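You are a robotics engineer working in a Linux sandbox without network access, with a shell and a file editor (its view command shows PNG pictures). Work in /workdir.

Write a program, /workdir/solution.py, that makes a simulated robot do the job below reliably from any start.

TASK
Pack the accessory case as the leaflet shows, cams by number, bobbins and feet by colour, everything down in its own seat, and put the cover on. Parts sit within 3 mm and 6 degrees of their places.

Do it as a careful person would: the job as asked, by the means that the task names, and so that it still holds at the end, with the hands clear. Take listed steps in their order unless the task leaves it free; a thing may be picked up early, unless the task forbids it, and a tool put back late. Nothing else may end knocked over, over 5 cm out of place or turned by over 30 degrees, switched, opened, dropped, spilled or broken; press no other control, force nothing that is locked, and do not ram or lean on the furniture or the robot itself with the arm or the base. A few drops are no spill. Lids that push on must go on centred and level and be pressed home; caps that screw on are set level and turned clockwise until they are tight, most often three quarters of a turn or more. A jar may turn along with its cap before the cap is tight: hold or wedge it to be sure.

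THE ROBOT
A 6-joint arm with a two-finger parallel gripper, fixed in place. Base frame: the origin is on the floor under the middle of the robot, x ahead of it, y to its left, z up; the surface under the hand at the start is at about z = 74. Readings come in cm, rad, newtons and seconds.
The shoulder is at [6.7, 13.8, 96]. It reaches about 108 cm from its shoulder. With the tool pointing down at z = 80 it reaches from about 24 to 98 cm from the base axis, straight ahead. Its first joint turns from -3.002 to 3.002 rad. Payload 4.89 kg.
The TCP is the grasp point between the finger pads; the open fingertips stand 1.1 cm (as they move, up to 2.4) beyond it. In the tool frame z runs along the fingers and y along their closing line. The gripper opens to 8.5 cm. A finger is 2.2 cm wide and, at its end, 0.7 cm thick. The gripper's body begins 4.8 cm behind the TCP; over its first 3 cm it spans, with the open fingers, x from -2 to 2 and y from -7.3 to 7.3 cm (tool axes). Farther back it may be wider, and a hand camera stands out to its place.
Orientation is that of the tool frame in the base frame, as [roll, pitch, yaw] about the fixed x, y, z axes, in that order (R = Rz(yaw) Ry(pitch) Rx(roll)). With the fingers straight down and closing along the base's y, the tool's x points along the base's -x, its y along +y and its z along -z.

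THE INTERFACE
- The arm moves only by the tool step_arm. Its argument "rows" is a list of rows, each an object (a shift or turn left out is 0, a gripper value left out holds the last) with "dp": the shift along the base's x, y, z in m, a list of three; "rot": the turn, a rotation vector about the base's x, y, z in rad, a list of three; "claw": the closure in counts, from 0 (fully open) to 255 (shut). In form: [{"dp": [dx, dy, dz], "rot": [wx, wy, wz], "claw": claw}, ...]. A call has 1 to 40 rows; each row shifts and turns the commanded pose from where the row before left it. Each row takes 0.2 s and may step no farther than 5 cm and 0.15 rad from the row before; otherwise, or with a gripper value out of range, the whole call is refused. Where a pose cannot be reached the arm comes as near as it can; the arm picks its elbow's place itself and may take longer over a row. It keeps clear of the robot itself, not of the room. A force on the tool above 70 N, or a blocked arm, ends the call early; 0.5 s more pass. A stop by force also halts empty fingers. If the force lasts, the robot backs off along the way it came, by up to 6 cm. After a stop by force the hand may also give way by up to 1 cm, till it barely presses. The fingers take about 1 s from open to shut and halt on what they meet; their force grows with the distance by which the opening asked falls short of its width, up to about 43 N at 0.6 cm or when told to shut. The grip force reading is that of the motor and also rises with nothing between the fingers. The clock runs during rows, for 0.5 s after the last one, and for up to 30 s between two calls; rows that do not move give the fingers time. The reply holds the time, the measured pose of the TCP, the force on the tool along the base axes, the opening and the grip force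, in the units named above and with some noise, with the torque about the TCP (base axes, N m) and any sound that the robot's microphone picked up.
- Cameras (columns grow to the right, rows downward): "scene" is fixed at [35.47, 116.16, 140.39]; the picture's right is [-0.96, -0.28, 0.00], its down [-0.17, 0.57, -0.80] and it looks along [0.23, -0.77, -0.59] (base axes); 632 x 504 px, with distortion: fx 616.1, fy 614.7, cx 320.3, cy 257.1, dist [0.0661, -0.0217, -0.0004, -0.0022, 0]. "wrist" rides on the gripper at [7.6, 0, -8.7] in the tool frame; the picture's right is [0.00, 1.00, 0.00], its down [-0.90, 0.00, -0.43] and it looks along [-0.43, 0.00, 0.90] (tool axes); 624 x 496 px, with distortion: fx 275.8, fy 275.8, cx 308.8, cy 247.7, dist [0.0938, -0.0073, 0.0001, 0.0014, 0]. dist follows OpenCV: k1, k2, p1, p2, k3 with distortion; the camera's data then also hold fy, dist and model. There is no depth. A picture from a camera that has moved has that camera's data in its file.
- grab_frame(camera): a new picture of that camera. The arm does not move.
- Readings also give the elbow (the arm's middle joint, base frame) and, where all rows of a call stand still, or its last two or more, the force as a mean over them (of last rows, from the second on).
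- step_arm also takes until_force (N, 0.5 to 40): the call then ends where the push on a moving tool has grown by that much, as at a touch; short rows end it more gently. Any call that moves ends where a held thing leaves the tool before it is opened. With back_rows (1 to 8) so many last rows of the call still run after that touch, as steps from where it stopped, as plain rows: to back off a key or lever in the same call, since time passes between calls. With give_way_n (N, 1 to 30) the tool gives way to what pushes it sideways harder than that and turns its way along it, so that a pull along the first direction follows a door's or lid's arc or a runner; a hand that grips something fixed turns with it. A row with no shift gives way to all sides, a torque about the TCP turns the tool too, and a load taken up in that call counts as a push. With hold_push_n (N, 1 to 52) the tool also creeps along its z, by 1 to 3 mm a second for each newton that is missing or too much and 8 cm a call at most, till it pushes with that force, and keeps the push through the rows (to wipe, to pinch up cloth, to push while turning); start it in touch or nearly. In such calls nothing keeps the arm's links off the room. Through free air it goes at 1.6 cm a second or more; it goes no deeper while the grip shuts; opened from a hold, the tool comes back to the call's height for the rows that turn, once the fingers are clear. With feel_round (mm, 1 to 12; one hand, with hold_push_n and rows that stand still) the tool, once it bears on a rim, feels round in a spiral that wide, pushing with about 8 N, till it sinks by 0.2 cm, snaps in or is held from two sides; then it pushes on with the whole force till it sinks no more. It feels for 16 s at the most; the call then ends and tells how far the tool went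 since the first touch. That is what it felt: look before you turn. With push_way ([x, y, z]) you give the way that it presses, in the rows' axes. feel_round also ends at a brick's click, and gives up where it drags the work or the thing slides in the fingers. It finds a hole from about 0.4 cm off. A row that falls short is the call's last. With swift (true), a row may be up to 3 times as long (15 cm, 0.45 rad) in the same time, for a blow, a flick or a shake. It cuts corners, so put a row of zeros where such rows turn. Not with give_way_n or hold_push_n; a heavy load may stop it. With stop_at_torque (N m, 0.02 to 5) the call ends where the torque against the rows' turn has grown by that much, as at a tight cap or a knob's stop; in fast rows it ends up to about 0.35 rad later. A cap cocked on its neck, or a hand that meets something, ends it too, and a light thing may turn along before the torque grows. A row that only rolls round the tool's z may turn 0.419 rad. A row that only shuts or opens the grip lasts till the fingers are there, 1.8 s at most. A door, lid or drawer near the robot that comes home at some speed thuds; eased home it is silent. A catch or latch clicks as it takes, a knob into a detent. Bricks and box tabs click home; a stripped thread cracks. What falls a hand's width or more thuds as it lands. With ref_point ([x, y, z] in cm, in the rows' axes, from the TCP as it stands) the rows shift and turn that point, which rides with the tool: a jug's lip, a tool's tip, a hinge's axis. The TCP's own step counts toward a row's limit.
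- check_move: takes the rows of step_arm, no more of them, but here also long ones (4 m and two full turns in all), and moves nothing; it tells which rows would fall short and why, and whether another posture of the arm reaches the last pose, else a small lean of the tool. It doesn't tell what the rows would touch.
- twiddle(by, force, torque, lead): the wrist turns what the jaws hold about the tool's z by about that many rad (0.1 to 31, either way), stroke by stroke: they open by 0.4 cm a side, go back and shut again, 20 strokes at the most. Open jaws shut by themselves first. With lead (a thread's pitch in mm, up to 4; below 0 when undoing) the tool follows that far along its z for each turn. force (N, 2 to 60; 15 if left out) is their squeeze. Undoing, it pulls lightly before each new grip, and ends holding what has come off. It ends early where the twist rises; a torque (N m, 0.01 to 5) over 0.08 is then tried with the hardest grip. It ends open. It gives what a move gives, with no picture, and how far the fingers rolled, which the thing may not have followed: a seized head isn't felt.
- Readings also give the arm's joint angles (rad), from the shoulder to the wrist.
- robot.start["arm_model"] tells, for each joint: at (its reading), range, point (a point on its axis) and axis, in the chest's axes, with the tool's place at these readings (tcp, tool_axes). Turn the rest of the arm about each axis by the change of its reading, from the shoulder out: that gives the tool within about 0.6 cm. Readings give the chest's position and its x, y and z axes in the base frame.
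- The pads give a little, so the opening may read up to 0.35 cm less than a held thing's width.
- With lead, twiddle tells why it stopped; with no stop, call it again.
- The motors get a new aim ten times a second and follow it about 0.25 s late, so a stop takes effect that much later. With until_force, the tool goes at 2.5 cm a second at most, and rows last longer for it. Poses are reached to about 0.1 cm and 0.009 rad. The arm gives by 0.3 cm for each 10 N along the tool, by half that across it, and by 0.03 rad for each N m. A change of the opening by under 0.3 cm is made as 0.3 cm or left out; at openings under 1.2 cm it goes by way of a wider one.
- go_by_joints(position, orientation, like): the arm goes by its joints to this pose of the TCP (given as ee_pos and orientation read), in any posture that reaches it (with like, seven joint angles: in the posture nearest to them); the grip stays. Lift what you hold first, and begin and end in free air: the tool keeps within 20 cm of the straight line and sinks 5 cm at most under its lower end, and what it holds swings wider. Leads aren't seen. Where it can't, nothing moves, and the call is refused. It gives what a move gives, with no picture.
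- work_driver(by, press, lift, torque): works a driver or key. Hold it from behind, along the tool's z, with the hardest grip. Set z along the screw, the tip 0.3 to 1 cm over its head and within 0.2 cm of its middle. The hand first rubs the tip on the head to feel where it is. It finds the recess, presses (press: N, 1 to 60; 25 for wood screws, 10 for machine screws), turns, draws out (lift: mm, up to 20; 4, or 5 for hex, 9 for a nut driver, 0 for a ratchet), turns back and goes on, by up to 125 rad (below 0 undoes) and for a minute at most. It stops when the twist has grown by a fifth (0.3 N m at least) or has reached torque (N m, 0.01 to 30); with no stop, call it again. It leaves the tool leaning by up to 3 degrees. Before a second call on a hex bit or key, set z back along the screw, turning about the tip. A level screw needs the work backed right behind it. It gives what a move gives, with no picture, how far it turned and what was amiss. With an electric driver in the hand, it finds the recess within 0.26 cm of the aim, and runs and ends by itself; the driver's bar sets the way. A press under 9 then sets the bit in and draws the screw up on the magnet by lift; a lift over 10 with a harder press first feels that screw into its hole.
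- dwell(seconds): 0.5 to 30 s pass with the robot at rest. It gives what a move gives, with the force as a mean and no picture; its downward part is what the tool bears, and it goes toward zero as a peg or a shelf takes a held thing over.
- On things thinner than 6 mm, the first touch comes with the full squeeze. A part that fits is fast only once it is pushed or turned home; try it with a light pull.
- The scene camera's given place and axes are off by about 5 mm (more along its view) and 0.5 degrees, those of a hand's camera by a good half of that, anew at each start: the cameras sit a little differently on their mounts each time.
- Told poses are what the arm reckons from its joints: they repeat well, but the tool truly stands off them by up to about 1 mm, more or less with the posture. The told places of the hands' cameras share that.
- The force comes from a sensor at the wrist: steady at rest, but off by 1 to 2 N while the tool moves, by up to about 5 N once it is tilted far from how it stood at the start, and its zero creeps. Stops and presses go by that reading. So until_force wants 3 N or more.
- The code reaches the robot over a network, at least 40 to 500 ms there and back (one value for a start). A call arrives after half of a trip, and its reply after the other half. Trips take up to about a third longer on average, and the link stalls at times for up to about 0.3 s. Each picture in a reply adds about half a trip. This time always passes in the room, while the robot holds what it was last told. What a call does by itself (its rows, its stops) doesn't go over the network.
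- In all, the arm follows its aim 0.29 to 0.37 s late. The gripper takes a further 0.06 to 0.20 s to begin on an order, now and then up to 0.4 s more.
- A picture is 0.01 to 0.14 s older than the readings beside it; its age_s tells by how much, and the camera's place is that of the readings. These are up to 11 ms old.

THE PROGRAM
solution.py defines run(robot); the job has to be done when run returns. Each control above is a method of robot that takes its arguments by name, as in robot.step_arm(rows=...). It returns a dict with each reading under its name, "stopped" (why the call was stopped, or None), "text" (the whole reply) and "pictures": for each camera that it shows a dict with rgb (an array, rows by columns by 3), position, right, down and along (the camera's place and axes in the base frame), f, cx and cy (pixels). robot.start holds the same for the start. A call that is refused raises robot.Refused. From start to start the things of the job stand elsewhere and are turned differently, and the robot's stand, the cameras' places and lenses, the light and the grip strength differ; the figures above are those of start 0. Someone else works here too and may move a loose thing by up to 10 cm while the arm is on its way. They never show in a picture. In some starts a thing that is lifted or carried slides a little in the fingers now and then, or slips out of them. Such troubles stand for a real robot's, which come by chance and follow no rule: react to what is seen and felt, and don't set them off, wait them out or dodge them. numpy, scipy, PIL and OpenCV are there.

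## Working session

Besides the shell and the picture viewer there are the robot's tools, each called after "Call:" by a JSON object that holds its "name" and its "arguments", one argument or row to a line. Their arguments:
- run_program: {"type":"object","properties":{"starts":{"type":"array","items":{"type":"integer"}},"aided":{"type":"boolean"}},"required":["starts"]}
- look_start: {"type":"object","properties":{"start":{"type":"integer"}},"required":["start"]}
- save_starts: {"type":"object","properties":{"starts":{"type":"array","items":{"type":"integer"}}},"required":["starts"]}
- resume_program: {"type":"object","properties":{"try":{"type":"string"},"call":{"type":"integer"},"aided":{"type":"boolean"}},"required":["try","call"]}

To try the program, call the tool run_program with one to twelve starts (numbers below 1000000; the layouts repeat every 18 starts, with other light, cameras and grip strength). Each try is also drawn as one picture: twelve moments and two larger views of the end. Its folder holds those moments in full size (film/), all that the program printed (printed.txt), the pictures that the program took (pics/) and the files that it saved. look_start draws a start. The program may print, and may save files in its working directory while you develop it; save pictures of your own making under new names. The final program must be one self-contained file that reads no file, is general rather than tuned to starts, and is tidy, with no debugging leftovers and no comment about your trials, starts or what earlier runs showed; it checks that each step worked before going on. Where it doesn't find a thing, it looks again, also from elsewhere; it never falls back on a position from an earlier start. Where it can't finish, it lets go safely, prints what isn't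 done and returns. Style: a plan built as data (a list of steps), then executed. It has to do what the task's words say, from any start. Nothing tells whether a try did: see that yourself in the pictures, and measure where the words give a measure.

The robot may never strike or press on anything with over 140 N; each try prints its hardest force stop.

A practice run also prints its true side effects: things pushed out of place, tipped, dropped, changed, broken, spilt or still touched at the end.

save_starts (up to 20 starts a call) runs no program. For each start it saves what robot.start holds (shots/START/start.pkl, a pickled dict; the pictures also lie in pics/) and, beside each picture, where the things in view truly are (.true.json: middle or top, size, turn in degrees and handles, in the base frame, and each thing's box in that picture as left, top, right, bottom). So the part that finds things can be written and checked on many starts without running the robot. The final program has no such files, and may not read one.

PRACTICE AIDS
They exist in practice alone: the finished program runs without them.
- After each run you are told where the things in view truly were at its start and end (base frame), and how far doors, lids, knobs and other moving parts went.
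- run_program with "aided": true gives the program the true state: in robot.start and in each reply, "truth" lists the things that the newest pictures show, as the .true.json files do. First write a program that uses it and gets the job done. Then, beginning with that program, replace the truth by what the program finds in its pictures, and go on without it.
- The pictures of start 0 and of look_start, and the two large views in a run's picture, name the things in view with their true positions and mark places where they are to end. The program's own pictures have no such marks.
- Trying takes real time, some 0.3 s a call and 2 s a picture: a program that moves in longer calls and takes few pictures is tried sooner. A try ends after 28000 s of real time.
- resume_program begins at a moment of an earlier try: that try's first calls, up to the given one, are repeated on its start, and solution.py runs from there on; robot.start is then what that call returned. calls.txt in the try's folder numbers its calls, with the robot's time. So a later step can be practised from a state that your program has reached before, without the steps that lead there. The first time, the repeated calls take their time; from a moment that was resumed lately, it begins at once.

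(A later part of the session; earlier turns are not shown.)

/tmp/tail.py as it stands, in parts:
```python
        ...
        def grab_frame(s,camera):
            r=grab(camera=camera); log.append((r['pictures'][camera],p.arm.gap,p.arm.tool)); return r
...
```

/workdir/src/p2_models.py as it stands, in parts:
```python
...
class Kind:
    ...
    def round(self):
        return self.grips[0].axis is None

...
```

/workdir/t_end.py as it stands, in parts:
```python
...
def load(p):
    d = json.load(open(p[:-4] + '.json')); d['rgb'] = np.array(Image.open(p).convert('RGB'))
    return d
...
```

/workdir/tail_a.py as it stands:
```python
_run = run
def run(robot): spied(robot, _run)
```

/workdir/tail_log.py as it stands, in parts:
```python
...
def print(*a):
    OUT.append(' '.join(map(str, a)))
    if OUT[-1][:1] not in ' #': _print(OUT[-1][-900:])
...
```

View /workdir/pics/end_a.png

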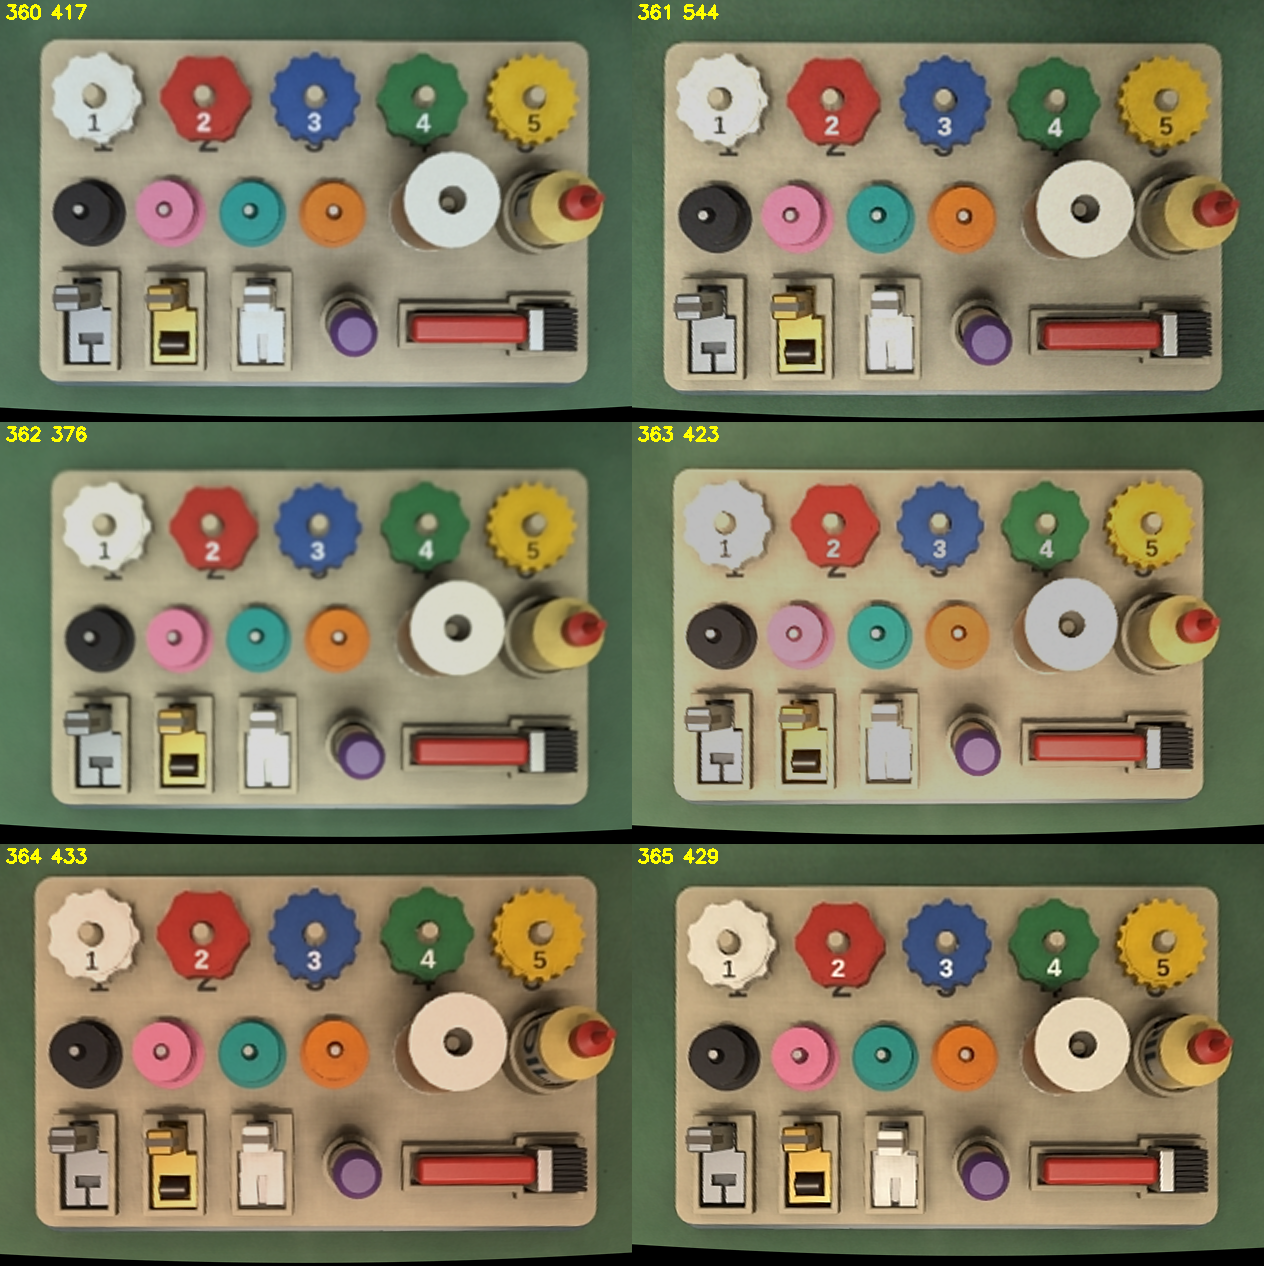

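View /workdir/pics/end_b.png

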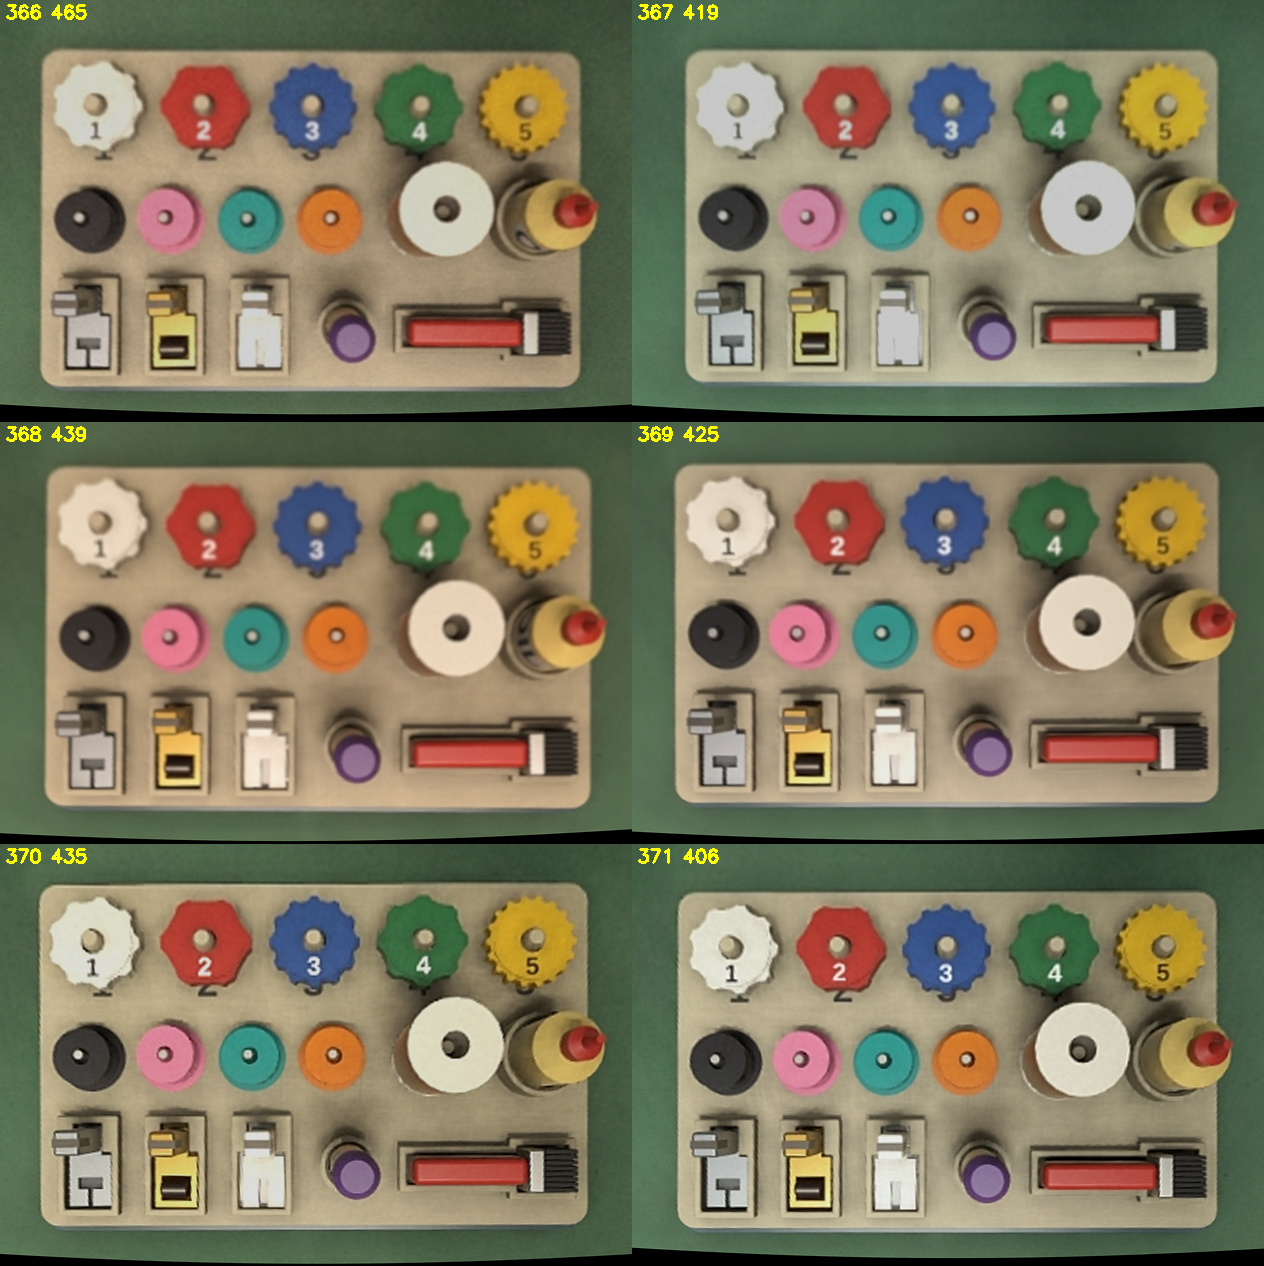

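Call:
{"name": "run_program", "arguments": {
  "starts": [372,373,374,375,376,377,4512,4513,4517,4506,4501,4510]
}}

```text
start 372: the program ran to its end; ended at 801 s after 368 calls; force stops 0; side effects: none; picture: runs/030_start372/film.png
truly, at the start (base frame, cm): stitch cam middle [86.0, 0.5, 76.2], turned -90.0 degrees; stitch cam middle [79.5, 7.5, 76.2], turned -90.0 degrees; stitch cam middle [79.5, -6.5, 76.2], turned -90.0 degrees; stitch cam middle [73.0, 0.5, 76.2], turned -90.0 degrees; stitch cam middle [86.0, 7.5, 76.2], turned -90.0 degrees; wound bobbin middle [73.0, -6.5, 76.2], turned -90.0 degrees; wound bobbin middle [73.0, 7.5, 76.2], turned -90.0 degrees; wound bobbin middle [86.0, -6.5, 76.2], turned -90.0 degrees; wound bobbin middle [79.5, 0.5, 76.2], turned -90.0 degrees; zigzag foot middle [76.3, 45.4, 76.4], turned 59.0 degrees; roller foot middle [73.1, 54.3, 76.4], turned -54.0 degrees; glide foot middle [66.6, 31.9, 75.2], turned -121.0 degrees; waxed thread reel middle [95.5, 20.1, 77.3], turned -136.0 degrees; oiler middle [99.1, -1.6, 77.8], turned 107.0 degrees; needle tube middle [79.3, -11.5, 77.7], turned 94.0 degrees; race brush middle [71.3, 60.2, 75.9], turned -155.0 degrees
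truly, at the end (base frame, cm): accessory case cover middle [79.5, 23.9, 80.8], turned -90.0 degrees; blue shorts middle [79.6, -29.5, 77.1], its own corners (two of the hem, then the upper outer ends) [[78.4, -35.3, 74.5], [78.8, -24.2, 74.5], [81.6, -25.6, 77.3], [83.7, -25.6, 74.5]], the middle of its top edge [77.6, -20.3, 77.8], 25% lying open; grey mending basket middle [81.0, -29.4, 77.0], turned -90.0 degrees; accessory case base middle [79.5, 24.0, 77.7], turned -90.0 degrees
The case is packed and its cover is on.

start 373: the program ran to its end; ended at 805 s after 376 calls; force stops 0; side effects: none; picture: runs/030_start373/film.png
truly, at the start (base frame, cm): stitch cam middle [86.0, 0.5, 76.2], turned -90.0 degrees; stitch cam middle [79.5, 7.5, 76.2], turned -90.0 degrees; stitch cam middle [79.5, -6.5, 76.2], turned -90.0 degrees; stitch cam middle [73.0, 0.5, 76.2], turned -90.0 degrees; stitch cam middle [86.0, 7.5, 76.2], turned -90.0 degrees; wound bobbin middle [73.0, -6.5, 76.2], turned -90.0 degrees; wound bobbin middle [73.0, 7.5, 76.2], turned -90.0 degrees; wound bobbin middle [86.0, -6.5, 76.2], turned -90.0 degrees; wound bobbin middle [79.5, 0.5, 76.2], turned -90.0 degrees; zigzag foot middle [76.5, 40.8, 76.4], turned 94.0 degrees; roller foot middle [73.5, 52.4, 76.4], turned -90.0 degrees; glide foot middle [64.6, 40.6, 75.2], turned 137.0 degrees; waxed thread reel middle [96.9, 36.7, 77.3], turned -54.0 degrees; oiler middle [90.8, -1.1, 77.8], turned -178.0 degrees; needle tube middle [96.4, -1.1, 77.7], turned -90.0 degrees; race brush middle [73.7, 60.6, 75.9], turned 13.0 degrees
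truly, at the end (base frame, cm): accessory case cover middle [79.5, 23.9, 80.8], turned -90.0 degrees; accessory case base middle [79.5, 24.0, 77.7], turned -90.0 degrees; accessory case board middle [85.0, 24.0, 75.2], turned -90.0 degrees
The case is packed and its cover is on.

start 374: the program ran to its end; ended at 745 s after 370 calls; force stops 0; side effects: none; picture: runs/030_start374/film.png
truly, at the start (base frame, cm): stitch cam middle [81.0, 0.5, 76.2], turned -90.0 degrees; stitch cam middle [74.5, 7.5, 76.2], turned -90.0 degrees; stitch cam middle [74.5, -6.5, 76.2], turned -90.0 degrees; stitch cam middle [68.0, 0.5, 76.2], turned -90.0 degrees; stitch cam middle [81.0, 7.5, 76.2], turned -90.0 degrees; wound bobbin middle [68.0, -6.5, 76.2], turned -90.0 degrees; wound bobbin middle [68.0, 7.5, 76.2], turned -90.0 degrees; wound bobbin middle [81.0, -6.5, 76.2], turned -90.0 degrees; wound bobbin middle [74.5, 0.5, 76.2], turned -90.0 degrees; zigzag foot middle [67.3, 42.9, 76.4], turned -105.0 degrees; roller foot middle [68.3, 47.4, 76.4], turned -138.0 degrees; glide foot middle [66.8, 61.6, 76.4], turned 91.0 degrees; waxed thread reel middle [87.7, 17.4, 77.3], turned -49.0 degrees; oiler middle [88.5, -3.5, 77.8], turned -90.0 degrees; needle tube middle [90.9, 0.2, 77.7], turned 139.0 degrees; race brush middle [69.5, 58.5, 75.9], turned 0.0 degrees
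truly, at the end (base frame, cm): accessory case cover middle [74.5, 24.0, 80.8], turned -90.0 degrees; accessory case base middle [74.5, 24.0, 77.7], turned -90.0 degrees
The case is packed and its cover is on.

start 375: the program ran to its end; ended at 878 s after 406 calls; force stops 0; side effects: none; picture: runs/030_start375/film.png
truly, at the start (base frame, cm): stitch cam middle [81.0, 5.5, 76.2], turned -90.0 degrees; stitch cam middle [74.5, 12.5, 76.2], turned -90.0 degrees; stitch cam middle [74.5, -1.5, 76.2], turned -90.0 degrees; stitch cam middle [68.0, 5.5, 76.2], turned -90.0 degrees; stitch cam middle [81.0, 12.5, 76.2], turned -90.0 degrees; wound bobbin middle [68.0, -1.5, 76.2], turned -90.0 degrees; wound bobbin middle [68.0, 12.5, 76.2], turned -90.0 degrees; wound bobbin middle [81.0, -1.5, 76.2], turned -90.0 degrees; wound bobbin middle [74.5, 5.5, 76.2], turned -90.0 degrees; zigzag foot middle [60.9, 40.1, 75.2], turned -141.0 degrees; roller foot middle [70.4, 50.1, 76.4], turned 90.0 degrees; glide foot middle [60.5, 30.4, 75.2], turned -7.0 degrees; waxed thread reel middle [90.9, 16.2, 77.3], turned -179.0 degrees; oiler middle [92.4, 3.9, 77.8], turned -70.0 degrees; needle tube middle [86.4, -2.5, 77.7], turned 31.0 degrees; race brush middle [65.4, 56.3, 75.9], turned 7.0 degrees
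truly, at the end (base frame, cm): accessory case cover middle [74.5, 28.9, 80.8], turned -90.0 degrees
reel: it is not where it was
The case is packed and its cover is on.

start 376: the program ran to its end; ended at 834 s after 442 calls; force stops 0; side effects: none; picture: runs/030_start376/film.png
truly, at the start (base frame, cm): stitch cam middle [71.0, -4.5, 76.2], turned -90.0 degrees; stitch cam middle [64.5, 2.5, 76.2], turned -90.0 degrees; stitch cam middle [64.5, -11.5, 76.2], turned -90.0 degrees; stitch cam middle [58.0, -4.5, 76.2], turned -90.0 degrees; stitch cam middle [71.0, 2.5, 76.2], turned -90.0 degrees; wound bobbin middle [58.0, -11.5, 76.2], turned -90.0 degrees; wound bobbin middle [58.0, 2.5, 76.2], turned -90.0 degrees; wound bobbin middle [71.0, -11.5, 76.2], turned -90.0 degrees; wound bobbin middle [64.5, -4.5, 76.2], turned -90.0 degrees; zigzag foot middle [51.6, 33.5, 75.2], turned -17.0 degrees; roller foot middle [60.2, 56.7, 76.4], turned -73.0 degrees; glide foot middle [49.8, 8.5, 75.2], turned -81.0 degrees; waxed thread reel middle [77.4, 3.0, 77.3], turned 83.0 degrees; oiler middle [72.6, -16.3, 77.8], turned 138.0 degrees; needle tube middle [64.5, -16.6, 77.7], turned -162.0 degrees; race brush middle [56.7, 49.9, 75.9], turned -121.0 degrees
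truly, at the end (base frame, cm): accessory case cover middle [64.5, 19.0, 80.8], turned -90.0 degrees; blue shorts middle [64.6, -34.5, 77.1], its own corners (two of the hem, then the upper outer ends) [[63.4, -40.2, 74.5], [63.8, -29.2, 74.5], [66.6, -30.5, 77.3], [68.7, -30.6, 74.5]], the middle of its top edge [62.6, -25.3, 77.8], 25% lying open; grey mending basket middle [66.0, -34.4, 77.0], turned -90.0 degrees; folded blue shorts middle [42.0, -52.2, 76.3], turned -90.0 degrees; folded blue shorts middle [40.6, -53.0, 74.7], turned -91.0 degrees
The case is packed and its cover is on.

start 377: the program ran to its end; ended at 866 s after 409 calls; force stops 0; side effects: none; picture: runs/030_start377/film.png
truly, at the start (base frame, cm): stitch cam middle [71.0, 0.5, 76.2], turned -90.0 degrees; stitch cam middle [64.5, 7.5, 76.2], turned -90.0 degrees; stitch cam middle [64.5, -6.5, 76.2], turned -90.0 degrees; stitch cam middle [58.0, 0.5, 76.2], turned -90.0 degrees; stitch cam middle [71.0, 7.5, 76.2], turned -90.0 degrees; wound bobbin middle [58.0, -6.5, 76.2], turned -90.0 degrees; wound bobbin middle [58.0, 7.5, 76.2], turned -90.0 degrees; wound bobbin middle [71.0, -6.5, 76.2], turned -90.0 degrees; wound bobbin middle [64.5, 0.5, 76.2], turned -90.0 degrees; zigzag foot middle [50.3, 39.3, 75.2], turned 83.0 degrees; roller foot middle [52.6, 21.5, 74.6], turned -13.0 degrees; glide foot middle [50.5, 25.6, 75.2], turned -119.0 degrees; waxed thread reel middle [81.2, 7.4, 77.3], turned -132.0 degrees; oiler middle [74.4, -12.3, 77.8], turned -100.0 degrees; needle tube middle [83.3, -17.0, 76.5], turned 29.0 degrees; race brush middle [59.9, 56.3, 75.9], turned 111.0 degrees
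truly, at the end (base frame, cm): accessory case cover middle [64.5, 24.0, 80.8], turned -90.0 degrees; blue shorts middle [64.6, -29.5, 77.1], its own corners (two of the hem, then the upper outer ends) [[63.4, -35.2, 74.5], [63.8, -24.2, 74.5], [66.6, -25.5, 77.3], [68.7, -25.6, 74.5]], the middle of its top edge [62.6, -20.3, 77.8], 25% lying open; grey mending basket middle [66.0, -29.4, 77.0], turned -90.0 degrees; accessory case base middle [64.5, 24.0, 77.7], turned -90.0 degrees; accessory case board middle [70.0, 24.0, 75.2], turned -90.0 degrees
The case is packed and its cover is on.

start 4512: the program ran to its end; ended at 745 s after 376 calls; force stops 0; side effects: none; picture: runs/030_start4512/film.png
truly, at the start (base frame, cm): stitch cam middle [86.0, 0.5, 76.2], turned -90.0 degrees; stitch cam middle [79.5, 7.5, 76.2], turned -90.0 degrees; stitch cam middle [79.5, -6.5, 76.2], turned -90.0 degrees; stitch cam middle [73.0, 0.5, 76.2], turned -90.0 degrees; stitch cam middle [86.0, 7.5, 76.2], turned -90.0 degrees; wound bobbin middle [73.0, -6.5, 76.2], turned -90.0 degrees; wound bobbin middle [73.0, 7.5, 76.2], turned -90.0 degrees; wound bobbin middle [86.0, -6.5, 76.2], turned -90.0 degrees; wound bobbin middle [79.5, 0.5, 76.2], turned -90.0 degrees; zigzag foot middle [76.3, 45.4, 76.4], turned 59.0 degrees; roller foot middle [73.0, 54.3, 76.4], turned -54.0 degrees; glide foot middle [66.5, 32.0, 75.2], turned -121.0 degrees; waxed thread reel middle [95.5, 20.1, 77.3], turned -136.0 degrees; oiler middle [99.1, -1.6, 77.8], turned 107.0 degrees; needle tube middle [79.3, -11.5, 77.7], turned 94.0 degrees; race brush middle [71.3, 60.2, 75.9], turned -155.0 degrees
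truly, at the end (base frame, cm): accessory case cover middle [79.5, 24.0, 80.8], turned -90.0 degrees
The case is packed and its cover is on.

start 4513: the program ran to its end; ended at 966 s after 490 calls; force stops 0; side effects: none; picture: runs/030_start4513/film.png
truly, at the start (base frame, cm): stitch cam middle [86.0, 0.5, 76.2], turned -90.0 degrees; stitch cam middle [79.5, 7.5, 76.2], turned -90.0 degrees; stitch cam middle [79.5, -6.5, 76.2], turned -90.0 degrees; stitch cam middle [73.0, 0.5, 76.2], turned -90.0 degrees; stitch cam middle [86.0, 7.5, 76.2], turned -90.0 degrees; wound bobbin middle [73.0, -6.5, 76.2], turned -90.0 degrees; wound bobbin middle [73.0, 7.5, 76.2], turned -90.0 degrees; wound bobbin middle [86.0, -6.5, 76.2], turned -90.0 degrees; wound bobbin middle [79.5, 0.5, 76.2], turned -90.0 degrees; zigzag foot middle [76.5, 40.8, 76.4], turned 94.0 degrees; roller foot middle [73.5, 52.4, 76.4], turned -90.0 degrees; glide foot middle [64.6, 40.6, 75.2], turned 137.0 degrees; waxed thread reel middle [96.9, 36.7, 77.3], turned -54.0 degrees; oiler middle [90.8, -1.1, 77.8], turned -178.0 degrees; needle tube middle [96.4, -1.1, 77.7], turned -90.0 degrees; race brush middle [73.7, 60.6, 75.9], turned 13.0 degrees
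truly, at the end (base frame, cm): accessory case cover middle [79.5, 23.9, 80.8], turned -90.0 degrees; accessory case base middle [79.5, 24.0, 77.7], turned -90.0 degrees
cam 1: the fingers did not keep it
brush: it does not go into its seat
The case is packed and its cover is on.

start 4517: the program ran to its end; ended at 977 s after 405 calls; force stops 0; side effects: none; picture: runs/030_start4517/film.png
truly, at the start (base frame, cm): stitch cam middle [71.0, 0.5, 76.2], turned -90.0 degrees; stitch cam middle [64.5, 7.5, 76.2], turned -90.0 degrees; stitch cam middle [64.5, -6.5, 76.2], turned -90.0 degrees; stitch cam middle [58.0, 0.5, 76.2], turned -90.0 degrees; stitch cam middle [71.0, 7.5, 76.2], turned -90.0 degrees; wound bobbin middle [58.0, -6.5, 76.2], turned -90.0 degrees; wound bobbin middle [58.0, 7.5, 76.2], turned -90.0 degrees; wound bobbin middle [71.0, -6.5, 76.2], turned -90.0 degrees; wound bobbin middle [64.5, 0.5, 76.2], turned -90.0 degrees; zigzag foot middle [50.3, 39.3, 75.2], turned 83.0 degrees; roller foot middle [52.6, 21.5, 74.6], turned -13.0 degrees; glide foot middle [50.5, 25.6, 75.2], turned -119.0 degrees; waxed thread reel middle [81.2, 7.4, 77.3], turned -132.0 degrees; oiler middle [74.4, -12.3, 77.8], turned -100.0 degrees; needle tube middle [83.3, -17.0, 76.5], turned 29.0 degrees; race brush middle [59.9, 56.3, 75.9], turned 111.0 degrees
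truly, at the end (base frame, cm): accessory case cover middle [64.5, 24.0, 80.8], turned -90.0 degrees; accessory case base middle [64.5, 24.0, 77.7], turned -90.0 degrees; accessory case board middle [70.0, 24.0, 75.2], turned -90.0 degrees; accessory case leaflet middle [96.4, 24.8, 87.3], turned -92.0 degrees; blue shorts middle [64.6, -29.5, 77.1], its own corners (two of the hem, then the upper outer ends) [[63.4, -35.2, 74.5], [63.8, -24.2, 74.5], [66.6, -25.5, 77.3], [68.7, -25.6, 74.5]], the middle of its top edge [62.6, -20.3, 77.8], 25% lying open
brush: the fingers did not get it
The case is packed and its cover is on.

start 4506: the program ran to its end; ended at 858 s after 425 calls; force stops 0; side effects: none; picture: runs/030_start4506/film.png
truly, at the start (base frame, cm): stitch cam middle [81.0, 10.5, 76.2], turned -90.0 degrees; stitch cam middle [74.5, 17.5, 76.2], turned -90.0 degrees; stitch cam middle [74.5, 3.5, 76.2], turned -90.0 degrees; stitch cam middle [68.0, 10.5, 76.2], turned -90.0 degrees; stitch cam middle [81.0, 17.5, 76.2], turned -90.0 degrees; wound bobbin middle [68.0, 3.5, 76.2], turned -90.0 degrees; wound bobbin middle [68.0, 17.5, 76.2], turned -90.0 degrees; wound bobbin middle [81.0, 3.5, 76.2], turned -90.0 degrees; wound bobbin middle [74.5, 10.5, 76.2], turned -90.0 degrees; zigzag foot middle [60.9, 48.7, 75.2], turned 81.0 degrees; roller foot middle [67.9, 61.8, 76.4], turned -48.0 degrees; glide foot middle [62.2, 39.7, 75.2], turned 146.0 degrees; waxed thread reel middle [92.3, 23.5, 77.3], turned -60.0 degrees; oiler middle [77.8, -3.4, 77.8], turned -99.0 degrees; needle tube middle [98.0, 9.6, 74.7], turned -91.0 degrees; race brush middle [67.6, 71.1, 75.9], turned 36.0 degrees
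truly, at the end (base frame, cm): accessory case cover middle [74.5, 34.0, 80.8], turned -90.0 degrees; blue shorts middle [74.6, -19.5, 77.1], its own corners (two of the hem, then the upper outer ends) [[73.4, -25.2, 74.5], [73.8, -14.2, 74.5], [76.6, -15.5, 77.3], [78.7, -15.6, 74.5]], the middle of its top edge [72.6, -10.3, 77.8], 25% lying open; grey mending basket middle [76.0, -19.4, 77.0], turned -90.0 degrees; folded blue shorts middle [52.0, -37.2, 76.3], turned -90.0 degrees; folded blue shorts middle [50.6, -38.0, 74.7], turned -91.0 degrees
needle tube: there is no free way
The case is packed and its cover is on.

start 4501: the program ran to its end; ended at 1152 s after 544 calls; force stops 0; side effects: none; picture: runs/030_start4501/film.png
truly, at the start (base frame, cm): stitch cam middle [81.0, -4.5, 76.2], turned -90.0 degrees; stitch cam middle [74.5, 2.5, 76.2], turned -90.0 degrees; stitch cam middle [74.5, -11.5, 76.2], turned -90.0 degrees; stitch cam middle [68.0, -4.5, 76.2], turned -90.0 degrees; stitch cam middle [81.0, 2.5, 76.2], turned -90.0 degrees; wound bobbin middle [68.0, -11.5, 76.2], turned -90.0 degrees; wound bobbin middle [68.0, 2.5, 76.2], turned -90.0 degrees; wound bobbin middle [81.0, -11.5, 76.2], turned -90.0 degrees; wound bobbin middle [74.5, -4.5, 76.2], turned -90.0 degrees; zigzag foot middle [61.8, 25.8, 74.6], turned 122.0 degrees; roller foot middle [66.4, 46.9, 76.4], turned 87.0 degrees; glide foot middle [61.6, 31.0, 75.2], turned -48.0 degrees; waxed thread reel middle [92.4, -0.4, 77.3], turned 41.0 degrees; oiler middle [86.3, -4.7, 77.8], turned 150.0 degrees; needle tube middle [95.4, -13.9, 77.7], turned -11.0 degrees; race brush middle [70.7, 44.2, 75.9], turned -93.0 degrees
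truly, at the end (base frame, cm): accessory case cover middle [74.5, 19.0, 80.8], turned -90.0 degrees
cam 1: stopped in row 13: the held thing left the tool; the commanded pose is now the measured one
cam 1: the hand met something on its way down
The case is packed and its cover is on.

start 4510: the program ran to its end; ended at 899 s after 442 calls; force stops 0; side effects: none; picture: runs/030_start4510/film.png
truly, at the start (base frame, cm): stitch cam middle [81.0, 5.5, 76.2], turned -90.0 degrees; stitch cam middle [74.5, 12.5, 76.2], turned -90.0 degrees; stitch cam middle [74.5, -1.5, 76.2], turned -90.0 degrees; stitch cam middle [68.0, 5.5, 76.2], turned -90.0 degrees; stitch cam middle [81.0, 12.5, 76.2], turned -90.0 degrees; wound bobbin middle [68.0, -1.5, 76.2], turned -90.0 degrees; wound bobbin middle [68.0, 12.5, 76.2], turned -90.0 degrees; wound bobbin middle [81.0, -1.5, 76.2], turned -90.0 degrees; wound bobbin middle [74.5, 5.5, 76.2], turned -90.0 degrees; zigzag foot middle [61.8, 30.8, 74.6], turned -163.0 degrees; roller foot middle [58.1, 28.0, 75.2], turned -67.0 degrees; glide foot middle [60.7, 14.7, 75.2], turned -10.0 degrees; waxed thread reel middle [91.8, 39.4, 77.3], turned -2.0 degrees; oiler middle [77.3, -8.3, 77.8], turned 0.0 degrees; needle tube middle [88.8, 4.8, 77.7], turned -173.0 degrees; race brush middle [66.5, 58.8, 75.9], turned 96.0 degrees
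truly, at the end (base frame, cm): accessory case cover middle [74.5, 29.0, 80.8], turned -90.0 degrees
cam 2: stopped in row 4: the held thing left the tool; the commanded pose is now the measured one
The case is packed and its cover is on.
```

View /workdir/runs/030_start4517/film.png

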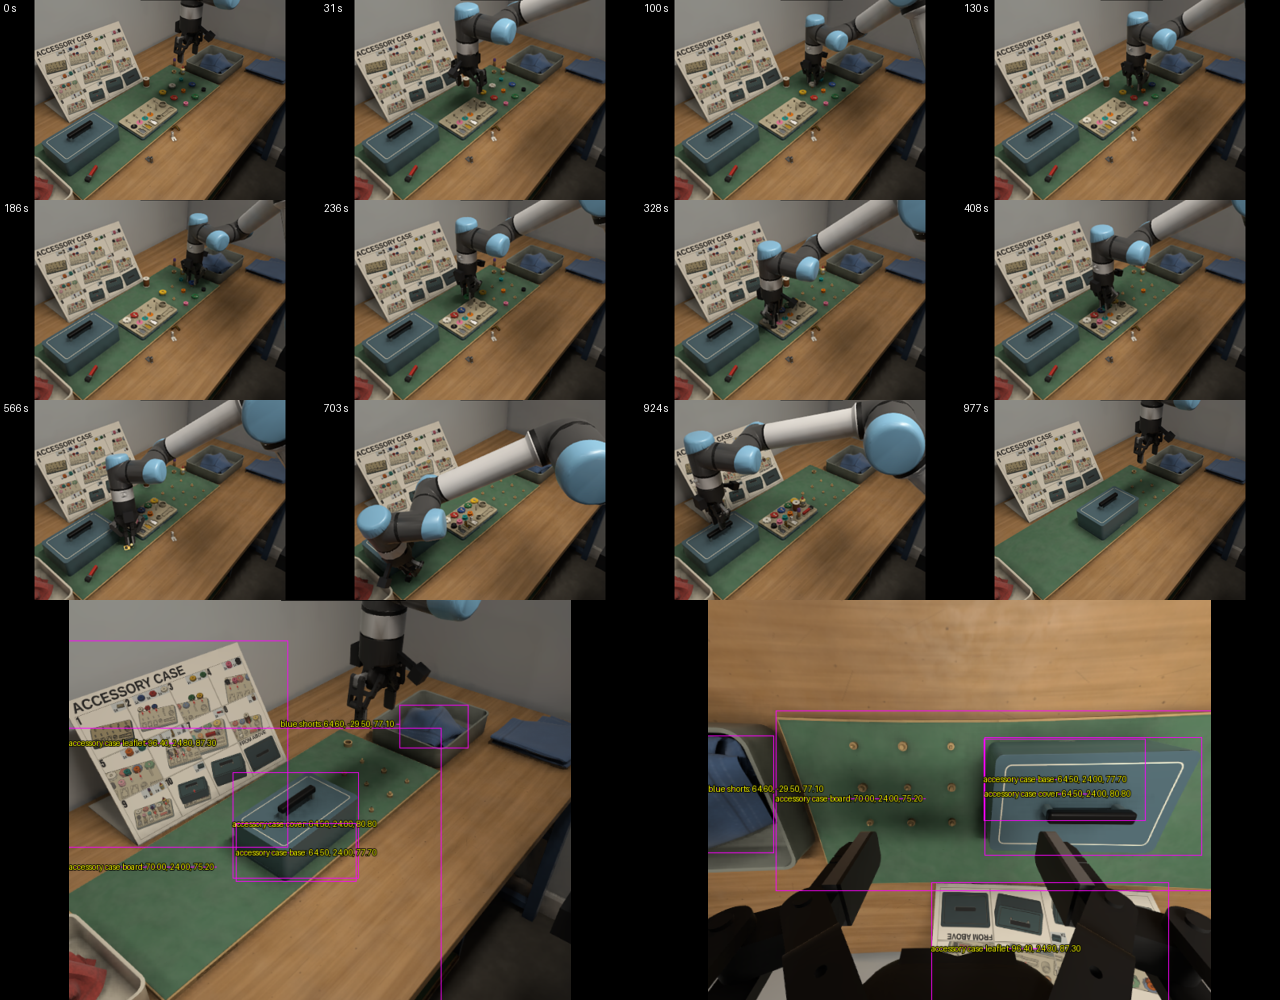

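```bash
cd /workdir; ls runs/030_start4517/film; python - <<'EOF'
import glob, json
for f in sorted(glob.glob('shots/17/pics/*true.json')):
    d = json.load(open(f))
    for t in (d if isinstance(d, list) else d.get('things', d)):
        if 'leaflet' in str(t) or 'board' in str(t)[:60]: print(f, t)
EOF
python t_end.py 030 end_a 372 373 374 375 376 377; python t_end.py 030 end_b 4512 4513 4517 4506 4501 4510
```

```text
00_0s.png
01_31s.png
02_100s.png
03_130s.png
04_186s.png
05_236s.png
06_328s.png
07_408s.png
08_566s.png
09_703s.png
10_924s.png
11_977s.png
```

Call:
{"name": "save_starts", "arguments": {
  "starts": [4517]
}}

```text
shots/4517: start.pkl, pics/000_scene.true.json, pics/000_wrist.true.json
```

```bash
cd /workdir; python - <<'EOF'
import glob, json, cv2, numpy as np
fs = sorted(glob.glob('runs/030_start4517/film/*.png'))
ims = [cv2.imread(f, 0).astype(np.float32) for f in fs]
print(ims[0].shape)
for f, im in zip(fs, ims):
    a, b = ims[0][70:150, 10:180], im[70:150, 10:180]
    print(f[-12:], np.round(cv2.phaseCorrelate(a, b)[0], 2))
for f in sorted(glob.glob('shots/*/pics/*true.json'), key=lambda f: int(f.split('/')[1])):
    d = json.load(open(f))
    ts = d if isinstance(d, list) else d.get('things', d)
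    L = [t for t in ts if 'leaflet' in str(t)[:80]]; B = [t for t in ts if 'board' in str(t)[:80]]
    if L: print(f, str(L[0])[:150], str(B[0])[:90] if B else '')
EOF
```

```text
(400, 640)
lm/00_0s.png [0. 0.]
m/01_31s.png [0.06 0.03]
/02_100s.png [0.05 0.03]
/03_130s.png [0.06 0.04]
/04_186s.png [0.06 0.03]
/05_236s.png [0.05 0.03]
/06_328s.png [0.06 0.03]
/07_408s.png [0.05 0.03]
/08_566s.png [0.06 0.02]
/09_703s.png [0.04 0.03]
/10_924s.png [-0.05 -0.33]
/11_977s.png [0. 0.]
```

```bash
cd /workdir; python - <<'EOF'
import glob, json
d = json.load(open('shots/4517/pics/000_scene.true.json')); print(type(d), len(d)); print(str(d)[:600])
for f in sorted(glob.glob('shots/*/pics/*true.json'), key=lambda f: int(f.split('/')[1])):
    s = open(f).read()
    if 'leaflet' in s: print(f, s[s.index('leaflet')-30:][:200].replace('\n',' '))
EOF
grep -n "leaflet" runs/*/printed.txt | head -3; ls runs | grep -E "_start(17|197|233)$"
```

```text
<class 'dict'> 2
{'time_s': 0.0, 'things': [{'name': 'stitch cam', 'centre': [71.0, 0.5, 76.2], 'size': [3.3, 3.3, 0.8], 'yaw': -90.0, 'tilt': 0, 'foot_top_z': [75.8, 76.6], 'box': [337, 210, 356, 222]}, {'name': 'stitch cam', 'centre': [64.5, 7.5, 76.2], 'size': [3.3, 3.3, 0.8], 'yaw': -90.0, 'tilt': 0, 'foot_top_z': [75.8, 76.6], 'box': [341, 239, 361, 254]}, {'name': 'stitch cam', 'centre': [64.5, -6.5, 76.2], 'size': [3.3, 3.3, 0.8], 'yaw': -90.0, 'tilt': 0, 'foot_top_z': [75.8, 76.6], 'box': [387, 206, 406, 219]}, {'name': 'stitch cam', 'centre': [58.0, 0.5, 76.2], 'size': [3.3, 3.3, 0.8], 'yaw': -90.0, '
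017_start17
027_start197
028_start233
```

View /workdir/pics/end_a.png

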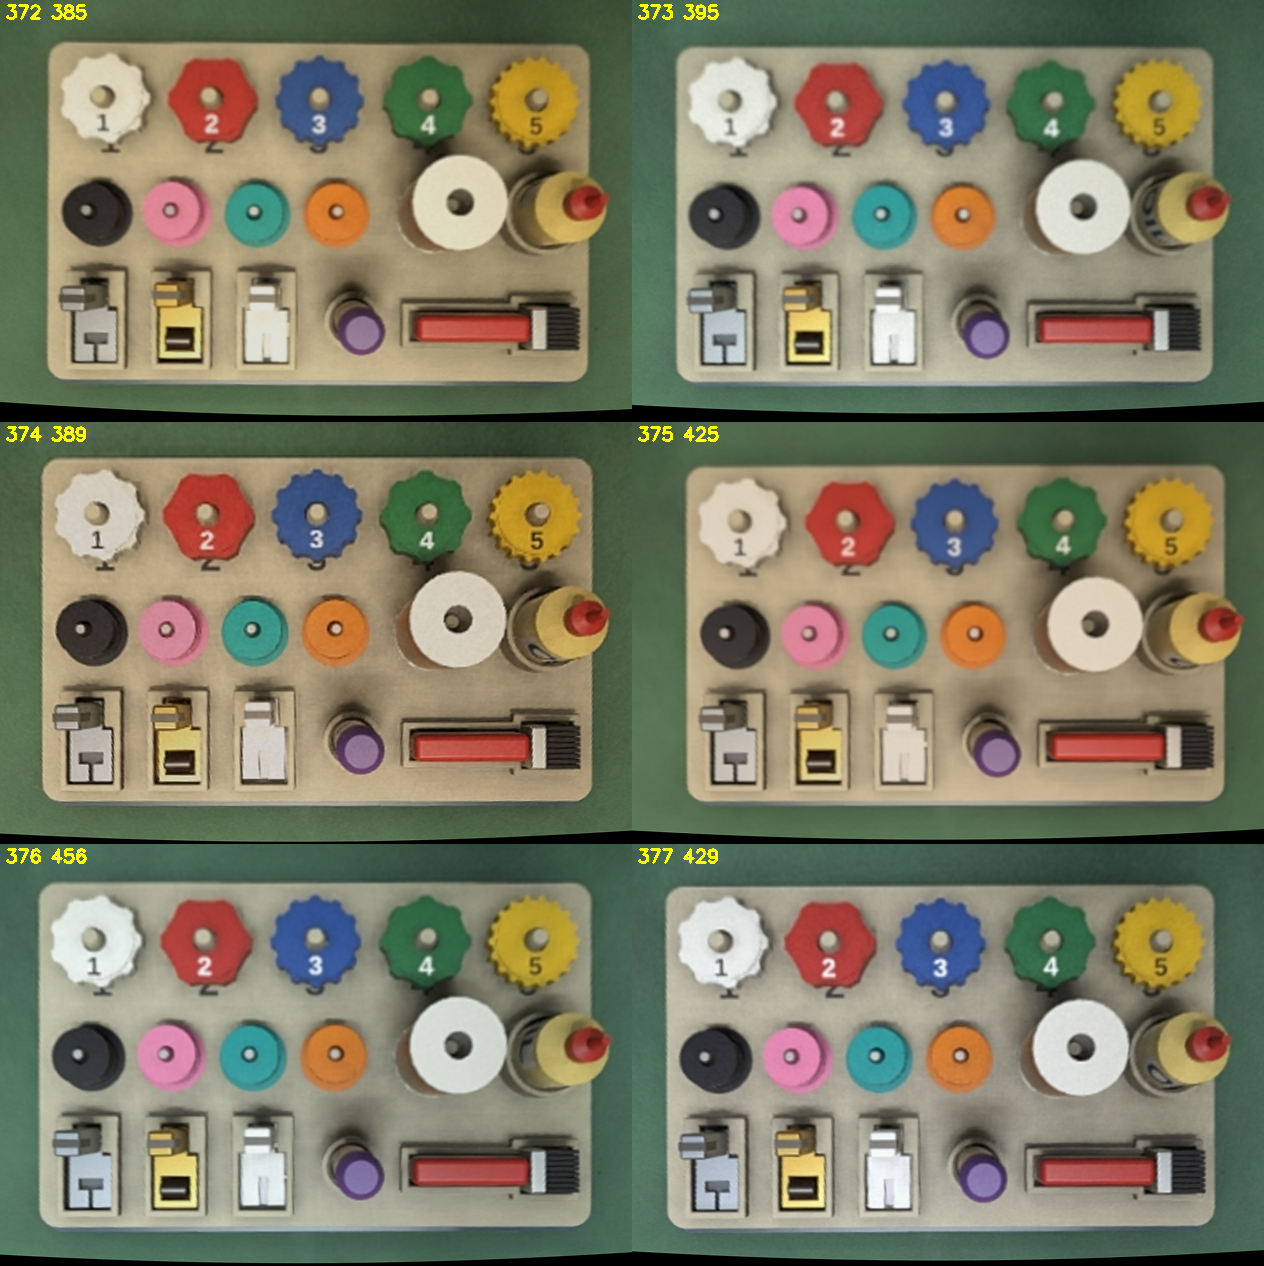

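View /workdir/pics/end_b.png

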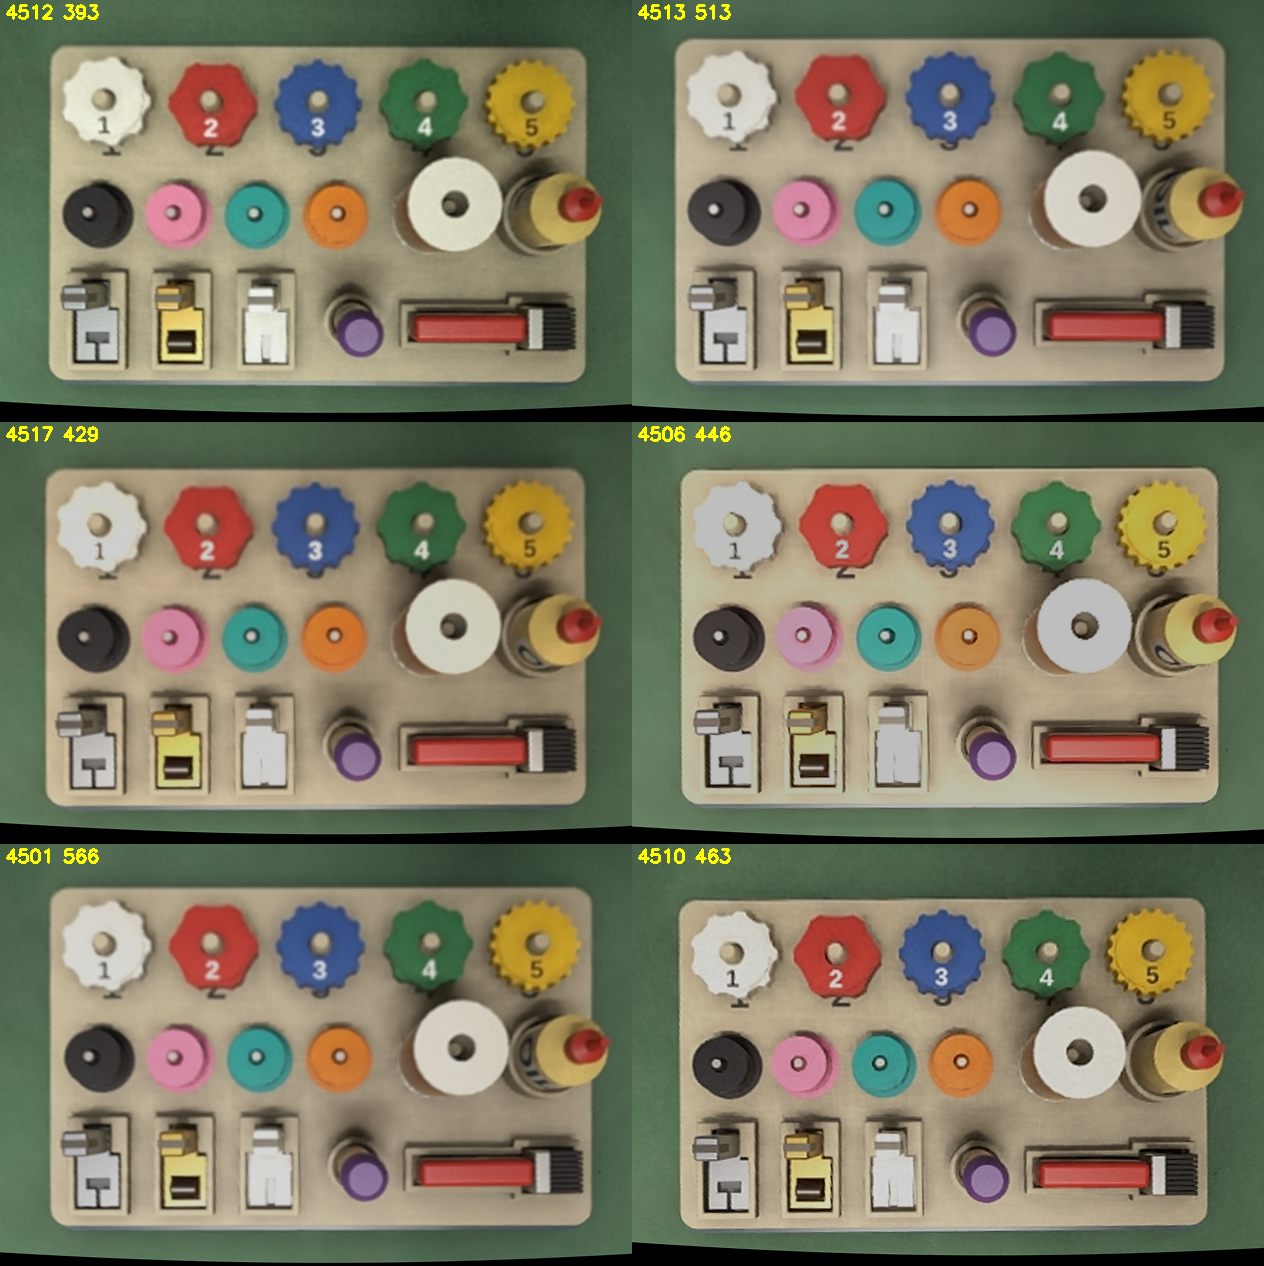

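```bash
cd /workdir; cmp solution.py final_candidate_2.py && echo same; python - <<'EOF'
import glob, os
for run, pic in (('030_start4501', 566), ('030_start4513', 513), ('030_start4510', 463), ('029_start361', 544)):
    pics = sorted(int(os.path.basename(p).split('_')[0]) for p in glob.glob(f'runs/{run}/pics/*_wrist.png'))
    grabs = [l.split()[0] for l in open(f'runs/{run}/calls.txt') if 'grab' in l]
    print(run, len(pics), len(grabs), grabs[pics.index(pic) - len(pics)])
EOF
cat > stub_measure.py <<'EOF'
def run(robot):
    for t in robot.grab_frame(camera="wrist")["truth"]:
        print(t["name"], t.get("centre"), t.get("yaw"), t.get("tilt"))
EOF
grep -n "truth" tail_a.py tail_log.py | head -8; cp stub_measure.py solution.py
```

```text
same
030_start4501 129 128 517
030_start4513 106 105 464
030_start4510 98 97 416
029_start361 111 110 495
tail_log.py:13:        s.r = robot; s.start = robot.start; s.Refused = robot.Refused; s.n = 0; s.pics = 0; s.t = 0; s.truth = []
tail_log.py:18:            if name == 'grab_frame': s.pics += 1; s.truth = r.get('truth') or []; return r
tail_log.py:42:    LOG.append(dict(n=SPY.n, tool=v.tool, gap=v.gap, mount=self.mount, load=None if self.load is None else self.load[1], things={k: T for k, (_, T) in self.world.things.items()}, balance=self.finder.balance, doubts=dict(self.doubts), truth=SPY.truth))
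tail_log.py:54:    found = sorted([t for e in LOG[-2:] for t in e['truth'] if t['name'] == label], key=lambda t: norm(np.array(t['centre']) - near))
```

Call:
{"name": "resume_program", "arguments": {
  "try": "030_start4501",
  "call": 517,
  "aided": true
}}

```text
start 4501: the program ran to its end; ended at 1087 s after 1 calls; force stops 0; side effects: none; picture: runs/032_start4501/film.png
truly, at the start (base frame, cm): stitch cam middle [81.0, -4.5, 76.2], turned -90.0 degrees; stitch cam middle [74.5, 2.5, 76.2], turned -90.0 degrees; stitch cam middle [74.5, -11.5, 76.2], turned -90.0 degrees; stitch cam middle [68.0, -4.5, 76.2], turned -90.0 degrees; stitch cam middle [81.0, 2.5, 76.2], turned -90.0 degrees; wound bobbin middle [68.0, -11.5, 76.2], turned -90.0 degrees; wound bobbin middle [68.0, 2.5, 76.2], turned -90.0 degrees; wound bobbin middle [81.0, -11.5, 76.2], turned -90.0 degrees; wound bobbin middle [74.5, -4.5, 76.2], turned -90.0 degrees; zigzag foot middle [61.8, 25.8, 74.6], turned 122.0 degrees; roller foot middle [66.4, 46.9, 76.4], turned 87.0 degrees; glide foot middle [61.6, 31.0, 75.2], turned -48.0 degrees; waxed thread reel middle [92.4, -0.4, 77.3], turned 41.0 degrees; oiler middle [86.3, -4.7, 77.8], turned 150.0 degrees; needle tube middle [95.4, -13.9, 77.7], turned -11.0 degrees; race brush middle [70.7, 44.2, 75.9], turned -93.0 degrees
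truly, at the end (base frame, cm): stitch cam middle [78.7, 27.2, 77.2], turned -90.0 degrees; stitch cam middle [78.7, 23.1, 77.2], turned -90.0 degrees; stitch cam middle [78.7, 19.0, 77.2], turned -90.0 degrees; stitch cam middle [78.7, 14.9, 77.2], turned -89.0 degrees; stitch cam middle [78.7, 10.8, 77.2], turned -90.0 degrees; wound bobbin middle [74.4, 27.6, 77.3], turned -120.0 degrees; wound bobbin middle [74.4, 24.5, 77.3], turned -15.0 degrees; wound bobbin middle [74.4, 21.4, 77.3], turned -90.0 degrees; wound bobbin middle [74.4, 18.3, 77.3], turned -90.0 degrees; zigzag foot middle [70.2, 27.7, 78.0], turned -90.0 degrees; roller foot middle [70.2, 24.3, 78.0], turned -90.0 degrees; glide foot middle [70.3, 21.0, 78.0], turned -90.0 degrees; waxed thread reel middle [74.4, 14.6, 78.9], turned 41.0 degrees; oiler middle [74.4, 10.5, 79.4], turned -150.0 degrees; needle tube middle [70.3, 17.7, 79.3], turned -11.0 degrees; race brush middle [70.1, 12.3, 77.5], turned -89.0 degrees
stitch cam [78.7, 27.2, 77.2] -90.0 0
stitch cam [78.7, 23.1, 77.2] -90.0 0
stitch cam [78.7, 19.0, 77.2] -90.0 0
stitch cam [78.7, 14.9, 77.2] -89.0 0
stitch cam [78.7, 10.8, 77.2] -90.0 0
wound bobbin [74.4, 27.6, 77.3] -120.0 0
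wound bobbin [74.4, 24.5, 77.3] -15.0 0
wound bobbin [74.4, 21.4, 77.3] -90.0 0
wound bobbin [74.4, 18.3, 77.3] -90.0 0
zigzag foot [70.2, 27.7, 78.0] -90.0 0
roller foot [70.2, 24.3, 78.0] -90.0 0
glide foot [70.3, 21.0, 78.0] -90.0 0
waxed thread reel [74.4, 14.6, 78.9] 41.0 0
oiler [74.4, 10.5, 79.4] -150.0 0
needle tube [70.3, 17.7, 79.3] -11.0 0
race brush [70.1, 12.3, 77.5] -89.0 0
```

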